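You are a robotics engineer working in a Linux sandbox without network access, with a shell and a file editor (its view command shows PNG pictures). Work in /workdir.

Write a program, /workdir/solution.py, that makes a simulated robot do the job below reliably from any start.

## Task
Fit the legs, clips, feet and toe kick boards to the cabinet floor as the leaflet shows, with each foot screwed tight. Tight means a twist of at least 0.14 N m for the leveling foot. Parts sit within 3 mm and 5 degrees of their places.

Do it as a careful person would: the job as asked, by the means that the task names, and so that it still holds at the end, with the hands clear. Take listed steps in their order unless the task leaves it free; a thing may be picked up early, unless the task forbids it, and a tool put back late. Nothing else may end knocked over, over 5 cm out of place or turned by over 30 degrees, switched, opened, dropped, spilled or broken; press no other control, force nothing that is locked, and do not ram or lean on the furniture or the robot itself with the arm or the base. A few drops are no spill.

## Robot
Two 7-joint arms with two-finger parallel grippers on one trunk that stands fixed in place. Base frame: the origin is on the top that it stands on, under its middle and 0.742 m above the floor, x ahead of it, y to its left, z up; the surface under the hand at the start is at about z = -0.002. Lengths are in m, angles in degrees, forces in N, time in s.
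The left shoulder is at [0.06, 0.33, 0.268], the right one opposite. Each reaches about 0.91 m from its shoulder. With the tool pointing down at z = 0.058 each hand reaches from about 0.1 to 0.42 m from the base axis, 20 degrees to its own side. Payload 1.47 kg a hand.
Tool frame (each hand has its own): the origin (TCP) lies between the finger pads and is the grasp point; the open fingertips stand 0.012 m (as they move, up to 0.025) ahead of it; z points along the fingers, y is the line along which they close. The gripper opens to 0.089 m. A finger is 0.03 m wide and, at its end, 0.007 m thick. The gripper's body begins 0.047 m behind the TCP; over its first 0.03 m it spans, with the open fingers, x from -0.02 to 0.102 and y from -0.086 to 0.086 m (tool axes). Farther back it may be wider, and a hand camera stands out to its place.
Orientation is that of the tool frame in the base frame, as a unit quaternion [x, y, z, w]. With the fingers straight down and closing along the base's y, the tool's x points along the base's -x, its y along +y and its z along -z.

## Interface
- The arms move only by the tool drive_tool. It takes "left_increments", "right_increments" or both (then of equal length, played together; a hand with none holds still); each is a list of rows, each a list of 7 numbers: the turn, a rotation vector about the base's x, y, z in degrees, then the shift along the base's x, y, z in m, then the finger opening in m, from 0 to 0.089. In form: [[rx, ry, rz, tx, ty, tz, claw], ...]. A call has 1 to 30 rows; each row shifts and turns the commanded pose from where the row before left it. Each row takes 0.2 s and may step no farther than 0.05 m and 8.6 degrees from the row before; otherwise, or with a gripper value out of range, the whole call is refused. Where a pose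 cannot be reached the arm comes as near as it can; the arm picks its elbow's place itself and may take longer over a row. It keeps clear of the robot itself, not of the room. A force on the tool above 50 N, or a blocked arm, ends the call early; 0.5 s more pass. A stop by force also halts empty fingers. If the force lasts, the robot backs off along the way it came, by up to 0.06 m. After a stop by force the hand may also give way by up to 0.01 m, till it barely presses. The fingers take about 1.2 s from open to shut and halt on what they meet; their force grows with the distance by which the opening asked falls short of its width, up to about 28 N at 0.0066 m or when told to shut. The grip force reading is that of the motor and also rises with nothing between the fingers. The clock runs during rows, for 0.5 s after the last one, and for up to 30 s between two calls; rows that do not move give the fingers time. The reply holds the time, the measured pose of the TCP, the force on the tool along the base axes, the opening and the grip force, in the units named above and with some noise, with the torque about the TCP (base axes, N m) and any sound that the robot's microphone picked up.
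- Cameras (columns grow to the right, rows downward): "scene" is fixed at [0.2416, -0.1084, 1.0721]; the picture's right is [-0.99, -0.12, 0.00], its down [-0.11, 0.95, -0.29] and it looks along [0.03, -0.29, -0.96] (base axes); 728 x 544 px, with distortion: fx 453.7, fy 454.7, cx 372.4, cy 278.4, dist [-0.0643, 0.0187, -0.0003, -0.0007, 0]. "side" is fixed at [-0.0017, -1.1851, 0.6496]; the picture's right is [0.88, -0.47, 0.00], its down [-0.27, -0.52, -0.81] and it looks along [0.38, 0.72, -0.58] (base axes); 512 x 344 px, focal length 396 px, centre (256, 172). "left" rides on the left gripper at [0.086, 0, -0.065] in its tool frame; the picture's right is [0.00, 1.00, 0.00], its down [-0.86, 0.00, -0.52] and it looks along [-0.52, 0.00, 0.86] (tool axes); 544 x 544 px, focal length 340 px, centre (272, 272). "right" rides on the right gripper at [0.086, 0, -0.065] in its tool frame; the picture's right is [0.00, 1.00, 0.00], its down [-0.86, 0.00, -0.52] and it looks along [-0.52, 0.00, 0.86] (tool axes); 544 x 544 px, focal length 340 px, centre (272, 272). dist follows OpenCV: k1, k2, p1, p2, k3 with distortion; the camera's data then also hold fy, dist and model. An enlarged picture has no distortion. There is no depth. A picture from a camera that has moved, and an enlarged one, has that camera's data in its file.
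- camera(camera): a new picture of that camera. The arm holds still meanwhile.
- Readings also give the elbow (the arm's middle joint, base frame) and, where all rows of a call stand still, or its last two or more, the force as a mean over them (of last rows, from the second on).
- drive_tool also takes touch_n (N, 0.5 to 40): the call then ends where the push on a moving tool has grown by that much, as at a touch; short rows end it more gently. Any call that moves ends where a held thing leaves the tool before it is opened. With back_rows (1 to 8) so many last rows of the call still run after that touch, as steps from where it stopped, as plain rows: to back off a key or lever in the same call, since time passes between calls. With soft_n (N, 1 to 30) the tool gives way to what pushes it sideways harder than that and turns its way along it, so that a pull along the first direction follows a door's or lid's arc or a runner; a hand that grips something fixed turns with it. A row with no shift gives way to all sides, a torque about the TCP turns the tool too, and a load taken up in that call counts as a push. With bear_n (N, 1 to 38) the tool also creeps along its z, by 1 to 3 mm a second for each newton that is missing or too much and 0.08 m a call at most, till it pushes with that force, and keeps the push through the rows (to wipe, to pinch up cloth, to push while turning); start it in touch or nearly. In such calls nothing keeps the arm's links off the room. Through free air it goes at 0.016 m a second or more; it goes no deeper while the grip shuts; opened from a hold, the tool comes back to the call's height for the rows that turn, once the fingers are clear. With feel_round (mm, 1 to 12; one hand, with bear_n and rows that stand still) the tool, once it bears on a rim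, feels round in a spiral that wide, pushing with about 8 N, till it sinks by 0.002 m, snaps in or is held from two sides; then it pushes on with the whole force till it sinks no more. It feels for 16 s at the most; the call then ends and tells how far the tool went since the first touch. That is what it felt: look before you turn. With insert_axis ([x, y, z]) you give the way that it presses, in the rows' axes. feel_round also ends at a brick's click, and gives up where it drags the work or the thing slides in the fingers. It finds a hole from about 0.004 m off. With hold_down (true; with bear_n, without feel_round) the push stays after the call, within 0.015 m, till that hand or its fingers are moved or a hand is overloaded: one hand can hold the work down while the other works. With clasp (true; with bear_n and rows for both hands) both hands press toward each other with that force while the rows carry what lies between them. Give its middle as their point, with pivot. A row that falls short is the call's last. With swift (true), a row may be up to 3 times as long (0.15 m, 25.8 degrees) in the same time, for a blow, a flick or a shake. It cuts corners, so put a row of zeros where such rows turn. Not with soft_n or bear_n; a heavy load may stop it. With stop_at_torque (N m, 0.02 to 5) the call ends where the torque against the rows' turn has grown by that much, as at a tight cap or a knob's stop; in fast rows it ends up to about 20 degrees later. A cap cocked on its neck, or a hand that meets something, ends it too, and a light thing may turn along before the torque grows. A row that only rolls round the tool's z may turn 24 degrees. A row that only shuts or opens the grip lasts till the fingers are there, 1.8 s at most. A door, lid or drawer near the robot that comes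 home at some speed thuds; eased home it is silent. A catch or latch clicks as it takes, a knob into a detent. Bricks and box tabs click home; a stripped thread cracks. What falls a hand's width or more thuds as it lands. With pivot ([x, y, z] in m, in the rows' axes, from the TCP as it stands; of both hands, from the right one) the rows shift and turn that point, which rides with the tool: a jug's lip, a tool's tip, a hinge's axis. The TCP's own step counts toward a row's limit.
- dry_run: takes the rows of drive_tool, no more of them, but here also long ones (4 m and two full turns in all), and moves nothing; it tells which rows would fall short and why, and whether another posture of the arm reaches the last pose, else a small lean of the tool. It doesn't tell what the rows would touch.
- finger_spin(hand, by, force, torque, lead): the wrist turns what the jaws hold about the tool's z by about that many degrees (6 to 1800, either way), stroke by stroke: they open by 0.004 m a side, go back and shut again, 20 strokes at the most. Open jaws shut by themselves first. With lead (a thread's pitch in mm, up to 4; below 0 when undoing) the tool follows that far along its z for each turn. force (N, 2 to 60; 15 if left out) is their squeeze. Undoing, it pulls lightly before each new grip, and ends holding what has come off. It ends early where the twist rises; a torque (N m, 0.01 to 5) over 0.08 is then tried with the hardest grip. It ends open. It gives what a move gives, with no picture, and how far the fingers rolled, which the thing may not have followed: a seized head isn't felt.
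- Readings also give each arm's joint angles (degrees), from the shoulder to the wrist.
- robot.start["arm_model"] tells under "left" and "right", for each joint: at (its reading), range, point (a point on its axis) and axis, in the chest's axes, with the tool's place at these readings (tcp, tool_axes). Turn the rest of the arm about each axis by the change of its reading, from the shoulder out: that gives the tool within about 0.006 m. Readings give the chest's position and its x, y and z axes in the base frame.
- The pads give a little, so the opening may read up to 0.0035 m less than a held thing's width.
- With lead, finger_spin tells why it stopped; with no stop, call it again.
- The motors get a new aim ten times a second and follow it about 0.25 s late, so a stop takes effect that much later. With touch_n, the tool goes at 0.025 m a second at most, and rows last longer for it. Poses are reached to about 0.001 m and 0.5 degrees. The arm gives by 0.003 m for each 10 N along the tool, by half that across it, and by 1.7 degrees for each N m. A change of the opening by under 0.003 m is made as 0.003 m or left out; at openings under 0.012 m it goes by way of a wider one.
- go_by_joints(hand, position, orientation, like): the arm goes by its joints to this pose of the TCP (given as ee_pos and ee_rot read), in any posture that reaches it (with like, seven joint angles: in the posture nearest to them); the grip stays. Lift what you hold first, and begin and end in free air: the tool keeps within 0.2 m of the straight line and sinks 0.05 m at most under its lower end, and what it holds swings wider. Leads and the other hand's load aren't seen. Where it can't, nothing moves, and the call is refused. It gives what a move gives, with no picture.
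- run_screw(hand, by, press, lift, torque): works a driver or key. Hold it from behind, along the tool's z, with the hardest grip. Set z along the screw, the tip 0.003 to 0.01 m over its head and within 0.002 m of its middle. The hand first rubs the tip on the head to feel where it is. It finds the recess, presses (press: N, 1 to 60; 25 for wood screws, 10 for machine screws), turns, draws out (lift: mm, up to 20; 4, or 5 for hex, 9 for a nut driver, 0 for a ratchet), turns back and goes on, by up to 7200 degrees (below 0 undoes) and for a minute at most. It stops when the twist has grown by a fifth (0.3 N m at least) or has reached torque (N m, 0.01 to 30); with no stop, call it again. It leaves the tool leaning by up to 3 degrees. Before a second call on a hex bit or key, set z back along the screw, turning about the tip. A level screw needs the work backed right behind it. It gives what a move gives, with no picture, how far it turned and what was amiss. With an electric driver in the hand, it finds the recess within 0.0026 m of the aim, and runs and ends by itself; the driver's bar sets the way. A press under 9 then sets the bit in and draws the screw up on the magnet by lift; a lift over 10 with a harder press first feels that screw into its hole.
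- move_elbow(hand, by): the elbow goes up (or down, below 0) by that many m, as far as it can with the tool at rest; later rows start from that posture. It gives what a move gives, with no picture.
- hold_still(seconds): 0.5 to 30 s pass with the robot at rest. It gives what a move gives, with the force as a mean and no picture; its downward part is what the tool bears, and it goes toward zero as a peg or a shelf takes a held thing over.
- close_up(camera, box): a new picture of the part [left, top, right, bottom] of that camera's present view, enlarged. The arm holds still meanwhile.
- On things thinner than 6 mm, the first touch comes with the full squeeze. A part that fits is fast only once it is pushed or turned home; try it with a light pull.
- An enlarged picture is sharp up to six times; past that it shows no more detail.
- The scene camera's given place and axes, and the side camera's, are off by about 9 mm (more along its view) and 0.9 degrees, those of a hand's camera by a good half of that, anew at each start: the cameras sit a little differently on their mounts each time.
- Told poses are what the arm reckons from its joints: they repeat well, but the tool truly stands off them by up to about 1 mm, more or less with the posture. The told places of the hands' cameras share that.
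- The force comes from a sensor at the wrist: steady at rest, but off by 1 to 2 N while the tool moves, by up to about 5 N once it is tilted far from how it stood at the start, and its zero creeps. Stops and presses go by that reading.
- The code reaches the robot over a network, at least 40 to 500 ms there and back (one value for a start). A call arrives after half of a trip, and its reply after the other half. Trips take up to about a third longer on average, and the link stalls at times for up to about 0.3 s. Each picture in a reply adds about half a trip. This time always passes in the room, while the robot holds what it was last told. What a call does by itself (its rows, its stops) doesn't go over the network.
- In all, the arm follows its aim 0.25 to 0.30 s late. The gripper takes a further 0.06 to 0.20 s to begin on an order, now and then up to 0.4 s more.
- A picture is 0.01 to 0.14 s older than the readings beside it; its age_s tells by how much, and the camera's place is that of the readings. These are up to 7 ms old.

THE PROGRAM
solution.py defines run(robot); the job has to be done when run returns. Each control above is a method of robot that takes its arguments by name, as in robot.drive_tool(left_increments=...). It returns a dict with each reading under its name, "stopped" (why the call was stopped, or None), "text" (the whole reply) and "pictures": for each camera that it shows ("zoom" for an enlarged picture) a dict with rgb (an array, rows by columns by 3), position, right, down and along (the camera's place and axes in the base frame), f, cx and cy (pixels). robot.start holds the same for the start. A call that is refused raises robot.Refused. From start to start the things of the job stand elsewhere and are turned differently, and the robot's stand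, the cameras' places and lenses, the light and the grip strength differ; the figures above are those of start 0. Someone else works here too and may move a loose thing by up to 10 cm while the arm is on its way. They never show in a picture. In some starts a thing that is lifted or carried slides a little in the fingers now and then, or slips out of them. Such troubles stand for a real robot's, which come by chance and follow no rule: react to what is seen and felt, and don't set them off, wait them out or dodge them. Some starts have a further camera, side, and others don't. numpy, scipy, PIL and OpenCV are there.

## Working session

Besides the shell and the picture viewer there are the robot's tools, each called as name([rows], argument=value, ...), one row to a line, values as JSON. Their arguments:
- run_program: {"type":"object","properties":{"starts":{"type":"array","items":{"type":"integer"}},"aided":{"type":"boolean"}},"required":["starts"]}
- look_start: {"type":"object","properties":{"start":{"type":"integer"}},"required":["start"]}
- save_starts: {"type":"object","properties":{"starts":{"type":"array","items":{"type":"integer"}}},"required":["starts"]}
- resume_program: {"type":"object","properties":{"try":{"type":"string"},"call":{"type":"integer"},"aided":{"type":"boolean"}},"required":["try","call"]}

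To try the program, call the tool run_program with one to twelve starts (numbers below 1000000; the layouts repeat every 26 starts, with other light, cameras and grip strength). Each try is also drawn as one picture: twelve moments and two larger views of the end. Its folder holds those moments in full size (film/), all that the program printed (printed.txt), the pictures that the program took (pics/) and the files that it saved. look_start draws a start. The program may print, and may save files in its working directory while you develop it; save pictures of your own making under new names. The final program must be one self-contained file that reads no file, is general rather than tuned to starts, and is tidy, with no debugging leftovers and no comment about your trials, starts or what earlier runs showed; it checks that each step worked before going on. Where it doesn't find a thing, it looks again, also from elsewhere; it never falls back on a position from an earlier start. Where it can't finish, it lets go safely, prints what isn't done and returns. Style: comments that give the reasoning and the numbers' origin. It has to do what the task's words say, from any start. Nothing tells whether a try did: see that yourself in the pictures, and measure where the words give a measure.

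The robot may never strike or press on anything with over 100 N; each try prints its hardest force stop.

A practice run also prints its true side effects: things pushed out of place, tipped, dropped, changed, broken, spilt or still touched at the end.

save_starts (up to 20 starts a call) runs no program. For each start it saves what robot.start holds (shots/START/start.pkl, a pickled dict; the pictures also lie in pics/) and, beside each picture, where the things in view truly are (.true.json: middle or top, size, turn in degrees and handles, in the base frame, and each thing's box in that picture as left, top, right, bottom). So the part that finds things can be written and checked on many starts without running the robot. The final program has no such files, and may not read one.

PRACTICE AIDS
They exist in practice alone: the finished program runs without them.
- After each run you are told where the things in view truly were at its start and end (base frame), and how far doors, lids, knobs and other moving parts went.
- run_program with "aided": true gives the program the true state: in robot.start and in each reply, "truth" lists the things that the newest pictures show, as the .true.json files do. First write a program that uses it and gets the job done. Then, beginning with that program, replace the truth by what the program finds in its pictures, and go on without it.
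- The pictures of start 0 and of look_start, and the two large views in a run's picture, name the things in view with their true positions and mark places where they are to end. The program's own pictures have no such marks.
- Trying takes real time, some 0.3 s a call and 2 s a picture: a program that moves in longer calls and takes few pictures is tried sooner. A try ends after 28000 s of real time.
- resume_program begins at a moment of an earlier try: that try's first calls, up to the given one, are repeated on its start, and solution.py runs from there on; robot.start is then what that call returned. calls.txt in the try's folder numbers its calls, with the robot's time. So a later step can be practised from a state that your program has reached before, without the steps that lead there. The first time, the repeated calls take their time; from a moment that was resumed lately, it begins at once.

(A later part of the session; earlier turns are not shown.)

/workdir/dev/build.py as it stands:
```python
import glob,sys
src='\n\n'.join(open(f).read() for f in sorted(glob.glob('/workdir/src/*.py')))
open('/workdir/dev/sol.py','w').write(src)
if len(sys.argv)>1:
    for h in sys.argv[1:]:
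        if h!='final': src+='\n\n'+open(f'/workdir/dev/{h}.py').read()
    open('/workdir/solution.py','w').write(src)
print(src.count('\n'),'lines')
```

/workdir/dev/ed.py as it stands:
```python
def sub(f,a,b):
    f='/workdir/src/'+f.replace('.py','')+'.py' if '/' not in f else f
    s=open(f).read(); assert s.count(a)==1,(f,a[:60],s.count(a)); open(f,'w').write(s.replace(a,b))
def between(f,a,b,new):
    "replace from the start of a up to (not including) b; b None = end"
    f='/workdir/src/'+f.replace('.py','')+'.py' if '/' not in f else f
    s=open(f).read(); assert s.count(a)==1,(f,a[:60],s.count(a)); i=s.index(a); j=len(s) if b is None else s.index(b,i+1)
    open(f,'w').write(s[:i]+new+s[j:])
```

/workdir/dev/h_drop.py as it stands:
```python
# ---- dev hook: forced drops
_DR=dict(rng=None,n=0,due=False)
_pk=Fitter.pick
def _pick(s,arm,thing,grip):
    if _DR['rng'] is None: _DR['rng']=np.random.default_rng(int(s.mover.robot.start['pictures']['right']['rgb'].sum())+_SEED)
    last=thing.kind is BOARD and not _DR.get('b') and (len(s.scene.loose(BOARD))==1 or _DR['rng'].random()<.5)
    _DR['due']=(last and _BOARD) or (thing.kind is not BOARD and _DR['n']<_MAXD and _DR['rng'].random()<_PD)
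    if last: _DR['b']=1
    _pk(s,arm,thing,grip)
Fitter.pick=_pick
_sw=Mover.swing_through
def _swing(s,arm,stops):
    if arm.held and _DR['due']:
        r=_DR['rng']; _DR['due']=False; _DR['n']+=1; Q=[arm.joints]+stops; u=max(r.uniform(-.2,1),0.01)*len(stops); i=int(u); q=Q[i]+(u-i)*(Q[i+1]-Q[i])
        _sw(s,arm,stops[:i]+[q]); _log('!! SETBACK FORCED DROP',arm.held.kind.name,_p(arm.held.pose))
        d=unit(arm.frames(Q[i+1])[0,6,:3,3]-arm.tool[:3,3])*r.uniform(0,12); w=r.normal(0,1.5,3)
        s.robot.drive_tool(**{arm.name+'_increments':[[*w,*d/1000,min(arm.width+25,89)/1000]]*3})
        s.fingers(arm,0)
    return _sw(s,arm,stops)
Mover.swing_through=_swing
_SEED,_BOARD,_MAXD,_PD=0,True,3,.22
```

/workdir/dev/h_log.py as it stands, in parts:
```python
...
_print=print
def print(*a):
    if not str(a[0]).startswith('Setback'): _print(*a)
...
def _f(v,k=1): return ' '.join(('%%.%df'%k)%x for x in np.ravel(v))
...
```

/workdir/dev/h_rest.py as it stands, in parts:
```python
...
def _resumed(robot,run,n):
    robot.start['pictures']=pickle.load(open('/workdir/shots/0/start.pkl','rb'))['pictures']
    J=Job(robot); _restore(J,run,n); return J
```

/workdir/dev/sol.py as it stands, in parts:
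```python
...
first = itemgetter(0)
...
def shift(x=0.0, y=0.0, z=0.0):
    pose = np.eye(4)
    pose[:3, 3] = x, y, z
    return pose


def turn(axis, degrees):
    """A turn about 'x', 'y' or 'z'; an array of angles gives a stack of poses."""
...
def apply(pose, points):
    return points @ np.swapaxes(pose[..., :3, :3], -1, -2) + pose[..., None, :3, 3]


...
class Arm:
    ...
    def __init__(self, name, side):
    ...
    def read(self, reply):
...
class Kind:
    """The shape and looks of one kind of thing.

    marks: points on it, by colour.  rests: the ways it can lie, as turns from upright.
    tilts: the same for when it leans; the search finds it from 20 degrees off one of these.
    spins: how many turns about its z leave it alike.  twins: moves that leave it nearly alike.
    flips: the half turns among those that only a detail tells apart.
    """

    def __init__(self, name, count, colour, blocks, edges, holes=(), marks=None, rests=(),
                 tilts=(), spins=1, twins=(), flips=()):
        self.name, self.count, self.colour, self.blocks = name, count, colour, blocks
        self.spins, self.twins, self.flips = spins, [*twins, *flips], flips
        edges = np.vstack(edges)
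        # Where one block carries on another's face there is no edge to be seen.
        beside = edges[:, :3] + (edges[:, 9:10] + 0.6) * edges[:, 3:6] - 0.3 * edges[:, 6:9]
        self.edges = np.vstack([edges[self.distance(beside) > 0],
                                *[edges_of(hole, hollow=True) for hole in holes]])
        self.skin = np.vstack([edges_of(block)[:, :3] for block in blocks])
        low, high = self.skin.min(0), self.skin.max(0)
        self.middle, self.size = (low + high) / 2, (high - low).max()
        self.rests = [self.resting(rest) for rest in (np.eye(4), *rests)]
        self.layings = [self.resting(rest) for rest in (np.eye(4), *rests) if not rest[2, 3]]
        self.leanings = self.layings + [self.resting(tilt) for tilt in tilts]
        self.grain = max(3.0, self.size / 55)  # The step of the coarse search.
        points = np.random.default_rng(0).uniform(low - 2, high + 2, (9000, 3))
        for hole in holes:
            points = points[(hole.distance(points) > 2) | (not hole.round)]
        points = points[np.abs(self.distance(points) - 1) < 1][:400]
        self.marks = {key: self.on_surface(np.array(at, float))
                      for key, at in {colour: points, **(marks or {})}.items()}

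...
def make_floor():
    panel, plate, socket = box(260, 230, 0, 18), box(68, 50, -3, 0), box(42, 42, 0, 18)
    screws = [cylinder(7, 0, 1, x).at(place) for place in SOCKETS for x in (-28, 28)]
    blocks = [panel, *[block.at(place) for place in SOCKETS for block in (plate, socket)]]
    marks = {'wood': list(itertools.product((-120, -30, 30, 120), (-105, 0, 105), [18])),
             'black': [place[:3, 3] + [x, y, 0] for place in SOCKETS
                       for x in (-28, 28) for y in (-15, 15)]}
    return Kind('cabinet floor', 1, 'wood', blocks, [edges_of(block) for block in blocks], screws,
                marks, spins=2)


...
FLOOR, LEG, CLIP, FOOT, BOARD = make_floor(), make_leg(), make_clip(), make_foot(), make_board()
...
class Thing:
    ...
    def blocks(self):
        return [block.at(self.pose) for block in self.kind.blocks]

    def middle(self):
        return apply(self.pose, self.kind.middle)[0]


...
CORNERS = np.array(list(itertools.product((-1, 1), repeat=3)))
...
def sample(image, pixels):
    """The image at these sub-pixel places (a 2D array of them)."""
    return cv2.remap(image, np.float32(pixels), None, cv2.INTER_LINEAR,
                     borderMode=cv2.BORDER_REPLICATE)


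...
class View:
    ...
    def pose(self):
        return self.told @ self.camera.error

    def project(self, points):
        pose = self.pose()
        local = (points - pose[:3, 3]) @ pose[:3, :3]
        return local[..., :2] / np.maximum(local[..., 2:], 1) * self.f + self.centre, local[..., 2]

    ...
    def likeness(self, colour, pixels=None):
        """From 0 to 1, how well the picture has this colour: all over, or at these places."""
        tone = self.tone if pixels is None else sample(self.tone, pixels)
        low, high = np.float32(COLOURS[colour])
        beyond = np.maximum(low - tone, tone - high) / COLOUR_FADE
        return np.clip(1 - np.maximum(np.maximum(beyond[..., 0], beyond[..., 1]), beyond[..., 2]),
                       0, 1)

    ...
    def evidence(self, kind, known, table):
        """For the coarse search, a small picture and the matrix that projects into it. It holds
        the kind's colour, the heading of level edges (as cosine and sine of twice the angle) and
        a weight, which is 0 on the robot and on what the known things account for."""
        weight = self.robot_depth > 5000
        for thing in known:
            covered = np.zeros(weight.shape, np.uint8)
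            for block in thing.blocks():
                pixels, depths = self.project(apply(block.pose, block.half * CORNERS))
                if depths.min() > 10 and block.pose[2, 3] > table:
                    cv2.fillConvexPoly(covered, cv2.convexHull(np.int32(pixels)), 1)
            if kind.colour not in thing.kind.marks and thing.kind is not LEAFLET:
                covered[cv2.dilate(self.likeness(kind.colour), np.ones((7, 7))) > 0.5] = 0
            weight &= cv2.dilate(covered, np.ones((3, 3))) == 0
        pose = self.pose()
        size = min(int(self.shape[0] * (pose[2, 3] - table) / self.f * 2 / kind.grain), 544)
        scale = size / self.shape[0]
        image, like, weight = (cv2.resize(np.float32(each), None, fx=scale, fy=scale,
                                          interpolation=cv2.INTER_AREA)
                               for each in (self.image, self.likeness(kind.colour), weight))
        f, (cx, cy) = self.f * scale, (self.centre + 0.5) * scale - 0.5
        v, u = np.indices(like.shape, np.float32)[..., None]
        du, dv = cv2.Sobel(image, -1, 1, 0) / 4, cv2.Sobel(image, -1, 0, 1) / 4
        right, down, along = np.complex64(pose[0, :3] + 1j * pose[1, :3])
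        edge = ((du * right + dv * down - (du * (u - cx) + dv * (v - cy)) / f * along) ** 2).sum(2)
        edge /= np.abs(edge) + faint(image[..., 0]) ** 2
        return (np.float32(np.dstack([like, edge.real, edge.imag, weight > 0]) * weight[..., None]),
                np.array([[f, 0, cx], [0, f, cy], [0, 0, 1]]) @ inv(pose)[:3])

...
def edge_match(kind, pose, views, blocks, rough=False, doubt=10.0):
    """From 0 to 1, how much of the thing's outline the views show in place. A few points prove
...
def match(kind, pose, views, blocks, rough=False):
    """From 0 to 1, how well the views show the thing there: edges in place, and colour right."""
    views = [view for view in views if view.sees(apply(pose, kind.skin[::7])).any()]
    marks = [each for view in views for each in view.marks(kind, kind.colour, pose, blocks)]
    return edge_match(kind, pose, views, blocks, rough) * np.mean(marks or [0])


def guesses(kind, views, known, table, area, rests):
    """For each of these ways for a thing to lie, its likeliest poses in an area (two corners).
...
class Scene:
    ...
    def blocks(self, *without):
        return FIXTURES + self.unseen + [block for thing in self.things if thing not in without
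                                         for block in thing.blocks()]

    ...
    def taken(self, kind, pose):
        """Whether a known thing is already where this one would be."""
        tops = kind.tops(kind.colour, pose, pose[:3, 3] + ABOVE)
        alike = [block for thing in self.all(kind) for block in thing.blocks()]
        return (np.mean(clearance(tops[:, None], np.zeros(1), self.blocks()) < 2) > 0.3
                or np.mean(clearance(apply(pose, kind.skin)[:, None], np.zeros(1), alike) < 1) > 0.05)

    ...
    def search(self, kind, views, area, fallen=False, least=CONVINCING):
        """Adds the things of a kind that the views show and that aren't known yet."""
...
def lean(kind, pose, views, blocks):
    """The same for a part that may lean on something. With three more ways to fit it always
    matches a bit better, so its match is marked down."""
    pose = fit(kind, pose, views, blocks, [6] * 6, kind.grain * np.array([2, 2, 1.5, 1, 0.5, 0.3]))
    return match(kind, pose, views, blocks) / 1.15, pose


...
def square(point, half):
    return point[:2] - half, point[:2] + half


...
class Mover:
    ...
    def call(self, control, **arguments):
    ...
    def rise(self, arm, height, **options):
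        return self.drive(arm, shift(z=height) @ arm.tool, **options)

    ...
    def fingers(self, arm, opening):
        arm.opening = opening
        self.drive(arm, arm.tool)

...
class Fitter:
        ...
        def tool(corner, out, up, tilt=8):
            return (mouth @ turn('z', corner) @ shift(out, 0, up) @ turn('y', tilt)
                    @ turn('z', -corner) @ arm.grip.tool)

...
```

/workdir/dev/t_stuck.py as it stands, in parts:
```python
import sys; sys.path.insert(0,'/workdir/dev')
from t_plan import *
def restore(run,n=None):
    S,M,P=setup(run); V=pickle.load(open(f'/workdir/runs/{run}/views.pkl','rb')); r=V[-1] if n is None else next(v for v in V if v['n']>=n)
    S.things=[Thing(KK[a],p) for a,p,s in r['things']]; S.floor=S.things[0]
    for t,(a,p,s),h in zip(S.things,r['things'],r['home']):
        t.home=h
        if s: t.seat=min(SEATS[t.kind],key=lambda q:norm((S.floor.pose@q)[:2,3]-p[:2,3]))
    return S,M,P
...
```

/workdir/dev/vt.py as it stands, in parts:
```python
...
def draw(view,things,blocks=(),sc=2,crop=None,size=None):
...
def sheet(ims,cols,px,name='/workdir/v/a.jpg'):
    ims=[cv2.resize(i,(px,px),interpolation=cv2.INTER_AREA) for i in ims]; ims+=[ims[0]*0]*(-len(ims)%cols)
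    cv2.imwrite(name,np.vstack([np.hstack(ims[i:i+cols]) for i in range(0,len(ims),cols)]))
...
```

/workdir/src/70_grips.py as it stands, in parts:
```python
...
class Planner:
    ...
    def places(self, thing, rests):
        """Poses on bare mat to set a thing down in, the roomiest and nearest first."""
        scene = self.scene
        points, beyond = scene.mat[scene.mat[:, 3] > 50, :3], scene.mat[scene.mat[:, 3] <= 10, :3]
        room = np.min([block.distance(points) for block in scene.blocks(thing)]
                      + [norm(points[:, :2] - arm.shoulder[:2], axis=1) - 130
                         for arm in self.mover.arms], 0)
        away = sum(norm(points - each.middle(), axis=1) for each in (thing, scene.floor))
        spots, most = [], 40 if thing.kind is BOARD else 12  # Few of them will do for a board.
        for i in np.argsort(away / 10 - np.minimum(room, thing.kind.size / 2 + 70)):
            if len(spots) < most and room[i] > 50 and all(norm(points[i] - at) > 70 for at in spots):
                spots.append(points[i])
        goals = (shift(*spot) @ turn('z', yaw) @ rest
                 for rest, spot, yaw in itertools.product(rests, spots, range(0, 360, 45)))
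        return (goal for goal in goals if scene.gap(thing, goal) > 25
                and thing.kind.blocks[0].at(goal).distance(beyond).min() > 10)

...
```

```bash
cd /workdir && cat > /tmp/t3.py <<'EOF'
import sys; sys.path.insert(0,'/workdir/dev')
from t_stuck import *
run='047_start290'; S,M,P=restore(run,488)
V=[v for n,v in rv(run,range(488,500)).items() if 488<=n<=499]; c=np.array([291,-356,27.]); print(S.table,len(V))
sheet([draw(v,[],sc=3,crop=c,size=130) for v in V],4,380)
B=S.blocks(); area=square(c,260); kind=FOOT
rests = [shift(z=level) @ rest for level in (0, 21, 39) for rest in kind.leanings]
A=[]
for r,each in zip(rests,guesses(kind, V, S.things, S.table, area, rests)):
    for i,p in enumerate(each[:30]):
        d=norm(Thing(kind,p).middle()-c)
        if d<12:
            s,q=lean(kind,p,V,B); print(i,round(np.degrees(np.arccos(p[2,2]))),Thing(kind,p).middle().round(),'taken',S.taken(kind,p),'rough %.2f'%match(kind,p,V,B,True),'-> %.2f e%.2f'%(s,edge_match(kind,q,V,B)),Thing(kind,q).middle().round(),round(np.degrees(np.arccos(q[2,2]))),S.taken(kind,q))
EOF
python3 /tmp/t3.py
```

```text
-7.168954929504533 4
```

View /workdir/v/a.jpg

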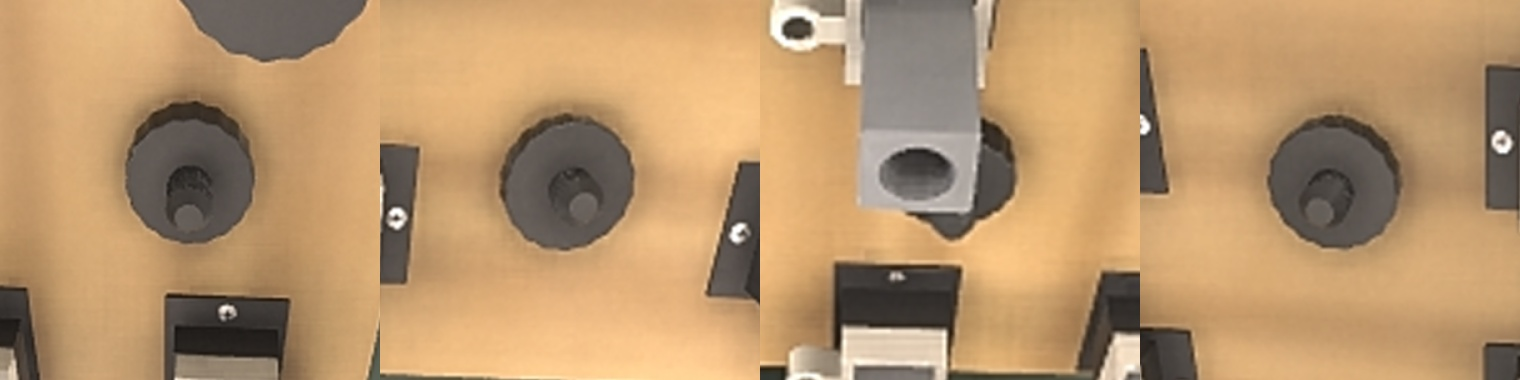

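```bash
cd /workdir && cat > /tmp/e.py <<'EOF'
from ed import *
between('40_vision','''        weight = self.robot_depth > 5000
''','''        pose = self.pose()
        size = min(''','''        like = self.likeness(kind.colour)
        alike, unlike = np.zeros((2, *like.shape), np.uint8)
        for thing in known:
            for block, colour in zip(thing.blocks(), thing.kind.colours):
                pixels, depths = self.project(apply(block.pose, block.half * CORNERS))
                if depths.min() > 10 and block.pose[2, 3] > table:
                    cv2.fillConvexPoly(alike if colour in (kind.colour, 'paper') else unlike,
                                       cv2.convexHull(np.int32(pixels)), 1)
        unlike[cv2.dilate(like, np.ones((7, 7))) > 0.5] = 0  # A part may lie on top of those.
        weight = (self.robot_depth > 5000) & (cv2.dilate(alike | unlike, np.ones((3, 3))) == 0)
''')
sub('40_vision',"for each in (self.image, self.likeness(kind.colour), weight))","for each in (self.image, like, weight))")
sub('30_parts','''    marks: points on it, by colour.  rests: the ways it can lie, as turns from upright.
''','''    colour: its main one.  colours: that of each block.  marks: points on it, by colour.
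    rests: the ways it can lie, as turns from upright.
''')
sub('30_parts','''    def __init__(self, name, count, colour, blocks, edges, holes=(), marks=None, rests=(),
                 tilts=(), spins=1, twins=(), flips=()):
        self.name, self.count, self.colour, self.blocks = name, count, colour, blocks
''','''    def __init__(self, name, count, colour, blocks, edges, holes=(), marks=None, colours=(),
                 rests=(), tilts=(), spins=1, twins=(), flips=()):
        self.name, self.count, self.colour, self.blocks = name, count, colour, blocks
        self.colours = colours or [colour] * len(blocks)
''')
sub('30_parts',"                marks, spins=2)","                marks, ['wood'] + ['black'] * 8, spins=2)")
EOF
PYTHONPATH=dev python3 /tmp/e.py; python3 dev/build.py; cat >> /tmp/t3.py <<'EOF'
for v in V:
    P_=apply(shift(291,-356,23.5),turn('z',np.arange(0,360,30))[:,:3,0]*16); print(np.median(sample(v.tone,v.project(P_[None])[0])[0],0))
EOF
python3 /tmp/t3.py
```

```text
2289 lines
-7.168954929504533 4
0 120 [ 286. -352.   20.] taken False rough 0.41 -> 0.26 e0.40 [ 286. -351.   24.] 131 False
0 150 [ 289. -355.   19.] taken False rough 0.37 -> 0.45 e0.66 [ 291. -355.   29.] 174 False
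0 0 [ 289. -367.   31.] taken False rough 0.13 -> 0.09 e0.24 [ 289. -369.   29.] 7 False
1 0 [ 286. -352.   31.] taken False rough 0.15 -> 0.09 e0.26 [ 281. -348.   33.] 9 False
3 0 [ 298. -352.   31.] taken False rough 0.14 -> 0.09 e0.26 [ 301. -350.   33.] 7 False
0 51 [ 295. -349.   29.] taken False rough 0.21 -> 0.16 e0.29 [ 298. -355.   26.] 55 False
1 51 [ 295. -361.   29.] taken False rough 0.26 -> 0.19 e0.36 [ 297. -360.   25.] 49 False
0 90 [ 292. -349.   36.] taken False rough 0.16 -> 0.08 e0.22 [ 293. -352.   39.] 87 False
0 180 [ 292. -355.   31.] taken False rough 0.52 -> 0.50 e0.71 [ 291. -356.   29.] 180 False
3 25 [ 298. -358.   32.] taken False rough 0.12 -> 0.14 e0.30 [ 292. -362.   26.] 45 False
[ 0.19  0.08 -0.34]
[ 0.19  0.08 -0.41]
[ 0.17  0.1  -0.22]
[ 0.19  0.08 -0.32]
```

```bash
cd /workdir && cat dev/h_rest.py; cat dev/h_x.py; sed -n 12,40p dev/h_drop.py; grep -nE "^(62[6-9]|63[0-5]) " runs/047_start295/calls.txt; grep -c REFUSED runs/047_start295/log.txt
```

```text
def _restore(J,run,n):
    "state of a logged run as of its last picture up to call n"
    V=[r for r in pickle.load(open(f'/workdir/runs/{run}/views.pkl','rb')) if r['n']<=n]; S,W=J.scene,J.watcher
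    KK={k.name:k for k in (FLOOR,LEG,CLIP,FOOT,BOARD,HOLDER,STAND,LEAFLET)}; A={a.name:a for a in J.mover.arms}; W.cameras={}
    i=next(i for i,r in enumerate(V) if len(r['things'])>1); last=V[-1]; ov=[]
    for r in V[:i]:
        pic=dict(r['pic'],rgb=cv2.imdecode(r['png'],1)); a=A[r['arm']]
        if a not in W.cameras:
            W.cameras[a]=Camera(pic,r['tool']); L=[l for l in open(f'/workdir/runs/{run}/log.txt') if ' table ' in l][0].split('table')[1].replace(';','').split()
            W.cameras[a].error=moved(np.eye(4),np.float64(L[1:7] if a.name=='right' else L[7:13]))
        ov.append(View(pic,W.cameras[a],r['balls']))
    S.things=[Thing(KK[k],p) for k,p,s in V[i]['things']]; S.floor=S.things[0]; S.table=last['table']; S.mat=W.map_mat(ov)
    S.things=[Thing(KK[a],p) for a,p,s in last['things']]; S.floor=S.things[0]; S.table=last['table']; S.unseen=[box(600,800,0,275,740,860)]; J.surveyed=J.made_room=True
    for t,(a,p,s),h in zip(S.things,last['things'],last['home']):
        t.home=h
        if s: t.seat=min(SEATS[t.kind],key=lambda q:norm((S.floor.pose@q)[:2,3]-p[:2,3]))
    for a in A.values(): a.opening=a.width
def _resumed(robot,run,n):
    robot.start['pictures']=pickle.load(open('/workdir/shots/0/start.pkl','rb'))['pictures']
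    J=Job(robot); _restore(J,run,n); return J
def _run(robot):
    J=_resumed(robot,_RUN,_N); J.mover.busy=J.mover.arms[_ARM]
    for t in J.scene.things: t.sure=1.5
    la=J.watcher.look_again
    J.watcher.look_again=lambda p: la(np.r_[J.mover.busy.tool[:2,3],J.scene.table] if p is None else p)
    J.persevere(); J.retire(); print(J.missing())
_RUN,_N,_ARM='041_start217',824,1
def _swing(s,arm,stops):
    if arm.held and _DR['due']:
        r=_DR['rng']; _DR['due']=False; _DR['n']+=1; Q=[arm.joints]+stops; u=max(r.uniform(-.2,1),0.01)*len(stops); i=int(u); q=Q[i]+(u-i)*(Q[i+1]-Q[i])
        _sw(s,arm,stops[:i]+[q]); _log('!! SETBACK FORCED DROP',arm.held.kind.name,_p(arm.held.pose))
        d=unit(arm.frames(Q[i+1])[0,6,:3,3]-arm.tool[:3,3])*r.uniform(0,12); w=r.normal(0,1.5,3)
        s.robot.drive_tool(**{arm.name+'_increments':[[*w,*d/1000,min(arm.width+25,89)/1000]]*3})
        s.fingers(arm,0)
    return _sw(s,arm,stops)
Mover.swing_through=_swing
_SEED,_BOARD,_MAXD,_PD=0,True,3,.22
626:626 1224.2 s camera
627:627 1225.7 s go_by_joints
628:628 1226.8 s hold_still
629:629 1228.9 s drive_tool
630:630 1230.3 s drive_tool
631:631 1231.5 s drive_tool
632:632 1234.8 s go_by_joints
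633:633 1235.9 s hold_still
634:634 1236.0 s camera
635:635 1238.8 s go_by_joints
6
```

```bash
cd /workdir && cat > dev/h_y.py <<'EOF'
def _run(robot):
    J=_resumed(robot,'047_start295',626); M=J.mover; a=M.arms[0]
    def where(tag):
        r=robot.camera(camera='right'); c=min((1000*np.array(t['centre']) for t in r['truth'] if 'foot' in t['name'] and 'holder' not in t['name']),key=lambda c:norm(c-a.tool[:3,3]),default=np.zeros(3))
        tl=[t['tilt'] for t in r['truth'] if np.allclose(1000*np.array(t['centre']),c)]
        _print(tag,'%.1f'%_ST['t'],_f(apply(inv(a.tool),c)),tl,'w%.1f'%a.width,end='; ')
    where('open'); M.fingers(a,0); where('shut'); M.rise(a,140,pace=18); where('up')
    for i in range(12): M.call('hold_still',seconds=1.5); where('h')
EOF
python3 dev/build.py h_log h_rest h_y
```

```text
2402 lines
```

resume_program(try="047_start295", call=621, aided=true)

```text
start 295: the program ran to its end; ended at 1234 s after 29 calls; force stops 0; side effects: kick clip0 on the floor; kick foot3 is still touched; picture: runs/048_start295/film.png
truly, at the start (base frame, m): cabinet floor middle [0.327, 0.033, 0.016], turned -89.0 degrees; cabinet leg middle [0.093, -0.027, 0.039], turned -45.0 degrees; toe kick clip middle [0.115, -0.218, 0.004], turned -63.0 degrees; cabinet leg middle [0.202, 0.351, 0.039], turned 89.0 degrees; toe kick clip middle [0.365, -0.418, 0.004], turned 90.0 degrees; cabinet leg middle [0.322, 0.476, 0.039], turned -90.0 degrees; toe kick clip middle [0.323, -0.324, 0.004], turned 97.0 degrees; cabinet leg middle [0.133, 0.185, 0.039], turned -6.0 degrees; toe kick clip middle [0.202, -0.398, 0.004], turned 119.0 degrees; toe kick board middle [0.342, 0.257, 0.047], turned 178.0 degrees; toe kick board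 middle [0.329, -0.164, 0.047], turned 3.0 degrees; leveling foot middle [0.127, -0.103, 0.014], turned 0.0 degrees; leveling foot middle [0.448, -0.419, 0.014], turned -50.0 degrees; leveling foot middle [0.382, -0.26, 0.019], turned -89.0 degrees; leveling foot middle [0.447, -0.196, 0.019], turned -176.0 degrees; leaflet middle [0.59, 0.243, 0.129], turned 91.0 degrees
truly, at the end (base frame, m): cabinet floor middle [0.328, 0.032, 0.016], turned -89.0 degrees; cabinet leg middle [0.382, -0.056, 0.06], turned -90.0 degrees; toe kick clip middle [-0.41, -1.639, -0.736], turned 68.0 degrees; cabinet leg middle [0.274, 0.121, 0.06], turned -179.0 degrees; toe kick clip middle [0.268, -0.059, 0.043], turned -90.0 degrees; cabinet leg middle [0.278, -0.059, 0.06], turned -90.0 degrees; toe kick clip middle [0.321, -0.387, 0.004], turned 91.0 degrees; cabinet leg middle [0.378, 0.124, 0.06], turned -90.0 degrees; toe kick clip middle [0.393, -0.056, 0.043], turned 90.0 degrees; toe kick board middle [0.342, 0.257, 0.047], turned 178.0 degrees; toe kick board middle [0.329, -0.164, 0.047], turned 3.0 degrees; leveling foot middle [0.378, 0.124, 0.1], turned 87.0 degrees; leveling foot middle [0.382, -0.056, 0.1], turned 33.0 degrees; leveling foot middle [0.278, -0.059, 0.1], turned -175.0 degrees; leveling foot middle [0.447, -0.196, 0.158], turned -176.0 degrees; leaflet middle [0.606, -0.208, 0.129], turned -85.0 degrees
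open 0.0 3.0 0.1 8.5 [90] w59.7; shut 1205.5 2.8 0.2 8.6 [90] w43.2; up 1207.8 3.5 0.0 8.2 [90] w43.2; h 1210.0 2.8 -0.1 9.1 [90] w43.2; h 1212.2 2.8 -0.1 9.1 [90] w43.2; h 1214.4 2.8 -0.1 9.1 [90] w43.2; h 1216.6 2.8 -0.1 9.1 [90] w43.2; h 1218.8 2.8 -0.1 9.1 [90] w43.2; h 1221.0 2.8 -0.1 9.1 [90] w43.2; h 1223.2 2.8 -0.1 9.1 [90] w43.2; h 1225.3 2.8 -0.1 9.1 [90] w43.2; h 1227.5 2.8 -0.1 9.1 [90] w43.2; h 1229.7 2.8 -0.1 9.1 [90] w43.2; h 1231.9 2.8 -0.1 9.1 [90] w43.2; h 1234.1 2.8 -0.1 9.1 [90] w43.2;
```

```bash
cd /workdir && cat > dev/t_bounce.py <<'EOF'
import glob,re,collections,numpy as np
C=collections.defaultdict(list); T=collections.defaultdict(list)
for f in sorted(glob.glob('/workdir/runs/0*/log.txt')):
    if f<'/workdir/runs/020': continue
    L=open(f).read().split('\n')
    for i,l in enumerate(L):
        m=re.search(r'SETBACK a (\w+) slipped out',l)
        if not m: continue
        forced=any('FORCED' in x for x in L[i-4:i]); p=next(re.search(r'\[(\S+) (\S+) (\S+)\|',x) for x in L[i::-1] if re.search(r' [lr] (go|d\d)',x)); p=np.float64(p.groups())
        q=next((re.search(r'new.*?%s\[(\S+) (\S+) (\S+)\|\S+ t(\d+)'%m[1],x) for x in L[i:i+300] if re.search(r'new.*?%s\['%m[1],x)),None)
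        C[m[1]].append('%s%d:%s'%('f'*forced,p[2],'%d'%np.hypot(*(np.float64(q.groups())[:2]-p[:2])) if q else 'LOST'))
        if not forced:
            j=next(j for j in range(i,0,-1) if re.search(r' d[58]\(.* (140|90)\.0\)',L[j])); T[m[1]].append(round(float(l.split()[1])-float(L[j-1].split()[1]),1))
for k in C: print(k,' '.join(C[k]),'\n  t',sorted(T[k]))
EOF
python3 dev/t_bounce.py
```

```text
leg 240:LOST 144:LOST 243:58 236:81 208:83 222:39 157:61 f230:61 f211:19 f219:73 f316:28 f232:87 f228:50 f204:44 f225:127 f228:37 f229:23 f231:40 f209:22 f218:78 f312:22 f234:14 f231:31 f235:56 f235:58 f229:17 140:5 f209:20 146:5 f229:66 143:3 150:12 228:116 212:21 201:93 179:40 206:25 213:79 139:6 243:34 204:29 165:31 211:11 
  t [1.4, 1.4, 1.5, 1.5, 1.6, 1.6, 1.7, 1.7, 2.1, 2.3, 2.4, 2.5, 2.8, 2.9, 4.0, 4.2, 4.3, 4.3, 4.4, 5.3, 5.3, 5.6]
clip 120:10 160:LOST 96:2 459:LOST 267:15 f177:LOST f162:15 f179:64 f179:13 f186:1 f201:35 f172:56 f191:8 93:20 157:16 f200:174 f181:34 f188:49 167:24 149:10 133:23 54:54 199:93 154:17 175:116 95:7 181:33 175:128 
  t [0.8, 1.4, 1.5, 1.8, 2.2, 2.3, 2.4, 2.7, 4.4, 5.8, 6.0, 7.5, 7.7, 7.7, 9.5, 9.7, 18.0]
foot 186:2 f278:53 f284:90 f246:88 f261:20 f252:10 f206:37 f182:56 f322:140 f177:21 f258:49 f189:19 255:19 166:1 144:129 165:1 176:161 231:10 269:LOST 139:160 
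  t [2.0, 2.0, 2.1, 4.1, 4.7, 4.7, 5.7, 7.4, 10.1]
board 190:90 f227:105 f241:LOST f237:62 f243:42 f234:76 f230:27 f244:105 f220:20 f249:487 167:2 236:37 165:1 162:17 216:28 190:3 166:0 164:3 
  t [1.5, 1.5, 1.5, 1.5, 1.5, 1.8, 2.2, 2.2, 4.5]
```

```bash
cd /workdir && cat > /tmp/e.py <<'EOF'
from ed import *
sub('70_grips','''        """Poses on bare mat to set a thing down in, the roomiest and nearest first."""''','''        """Poses on bare mat to set a thing down in, the roomiest and nearest first. The last 200 mm
        at the mat's ends are shunned: a part that slips there can bounce off the table."""''')
sub('70_grips','''        spots, most = [], 40''','''        away += 5 * np.maximum(200 - np.abs(points[:, 1:2] - np.sort(points[:, 1])[[0, -1]]).min(1), 50)
        spots, most = [], 40''')
sub('/workdir/dev/h_drop.py',"_DR['rng'].random()<_PD)","_DR['rng'].random()<_PD[thing.kind.name])")
sub('/workdir/dev/h_drop.py',"max(r.uniform(-.2,1),0.01)","np.clip(r.uniform(.2,1.15),.01,.99)")
sub('/workdir/dev/h_drop.py',"_SEED,_BOARD,_MAXD,_PD=0,True,3,.22","_SEED,_BOARD,_MAXD,_PD=0,False,4,dict(leg=.2,clip=.25,foot=.55)")
EOF
PYTHONPATH=dev python3 /tmp/e.py; grep -n -A14 "def places" src/70_grips.py
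```

```text
237:    def places(self, thing, rests):
238-        """Poses on bare mat to set a thing down in, the roomiest and nearest first. The last 200 mm
239-        at the mat's ends are shunned: a part that slips there can bounce off the table."""
240-        scene = self.scene
241-        points, beyond = scene.mat[scene.mat[:, 3] > 50, :3], scene.mat[scene.mat[:, 3] <= 10, :3]
242-        room = np.min([block.distance(points) for block in scene.blocks(thing)]
243-                      + [norm(points[:, :2] - arm.shoulder[:2], axis=1) - 130
244-                         for arm in self.mover.arms], 0)
245-        away = sum(norm(points - each.middle(), axis=1) for each in (thing, scene.floor))
246-        away += 5 * np.maximum(200 - np.abs(points[:, 1:2] - np.sort(points[:, 1])[[0, -1]]).min(1), 50)
247-        spots, most = [], 40 if thing.kind is BOARD else 12  # Few of them will do for a board.
248-        for i in np.argsort(away / 10 - np.minimum(room, thing.kind.size / 2 + 70)):
249-            if len(spots) < most and room[i] > 50 and all(norm(points[i] - at) > 70 for at in spots):
250-                spots.append(points[i])
251-        goals = (shift(*spot) @ turn('z', yaw) @ rest
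```

```bash
cd /workdir && wc -l src/* && sed -n 225,270p src/70_grips.py
```

```text
    27 src/00_head.py
   116 src/10_geometry.py
   158 src/20_arm.py
   233 src/30_parts.py
   306 src/40_vision.py
   260 src/45_scene.py
   243 src/50_motion.py
   185 src/60_looking.py
   345 src/70_grips.py
   295 src/80_fitting.py
   103 src/90_job.py
  2271 total
                if all(found):
                    return grip, *map(first, found)
        return None

    def handing_over(self, thing):
        """A plan for a fallen board: the mat has too little room to turn it upright in stages."""
        for arm, grip in self.takes(thing, thing.pose, GRIPS[BOARD]) if thing.kind is BOARD else ():
            meeting = not grip.fits and self.meeting(thing, arm, grip)
            if meeting:
                return Plan(thing, arm, grip, meeting)
        return None

    def places(self, thing, rests):
        """Poses on bare mat to set a thing down in, the roomiest and nearest first. The last 200 mm
        at the mat's ends are shunned: a part that slips there can bounce off the table."""
        scene = self.scene
        points, beyond = scene.mat[scene.mat[:, 3] > 50, :3], scene.mat[scene.mat[:, 3] <= 10, :3]
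        room = np.min([block.distance(points) for block in scene.blocks(thing)]
                      + [norm(points[:, :2] - arm.shoulder[:2], axis=1) - 130
                         for arm in self.mover.arms], 0)
        away = sum(norm(points - each.middle(), axis=1) for each in (thing, scene.floor))
        away += 5 * np.maximum(200 - np.abs(points[:, 1:2] - np.sort(points[:, 1])[[0, -1]]).min(1), 50)
        spots, most = [], 40 if thing.kind is BOARD else 12  # Few of them will do for a board.
        for i in np.argsort(away / 10 - np.minimum(room, thing.kind.size / 2 + 70)):
            if len(spots) < most and room[i] > 50 and all(norm(points[i] - at) > 70 for at in spots):
                spots.append(points[i])
        goals = (shift(*spot) @ turn('z', yaw) @ rest
                 for rest, spot, yaw in itertools.product(rests, spots, range(0, 360, 45)))
        return (goal for goal in goals if scene.gap(thing, goal) > 25
                and thing.kind.blocks[0].at(goal).distance(beyond).min() > 10)

    def resting_place(self, arm):
        """Where to put a held thing down: on bare mat, in any way that it can lie or else just as
        it hangs now."""
        thing, hanging = arm.held, shift(*-arm.held.pose[:3, 3]) @ arm.held.pose
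        for goal in self.places(thing, [*thing.kind.layings, thing.kind.resting(hanging)]):
            if self.approach(arm, thing, HOVER @ goal, arm.grip):
                return goal
        raise Setback(f'there is no place to put a {thing.kind.name} down')

    def detour(self, thing, suits=lambda goal: True):
        """A plan that sets a thing down where it can be fitted from; failing that, more upright;
        failing that, in a roomy place that allows other grips."""
        takes = list(itertools.islice(self.takes(thing, thing.pose, GRIPS[thing.kind]), 6))
        fallback = None
        for goal in filter(suits, self.places(thing, thing.kind.layings)) if takes else ():
```

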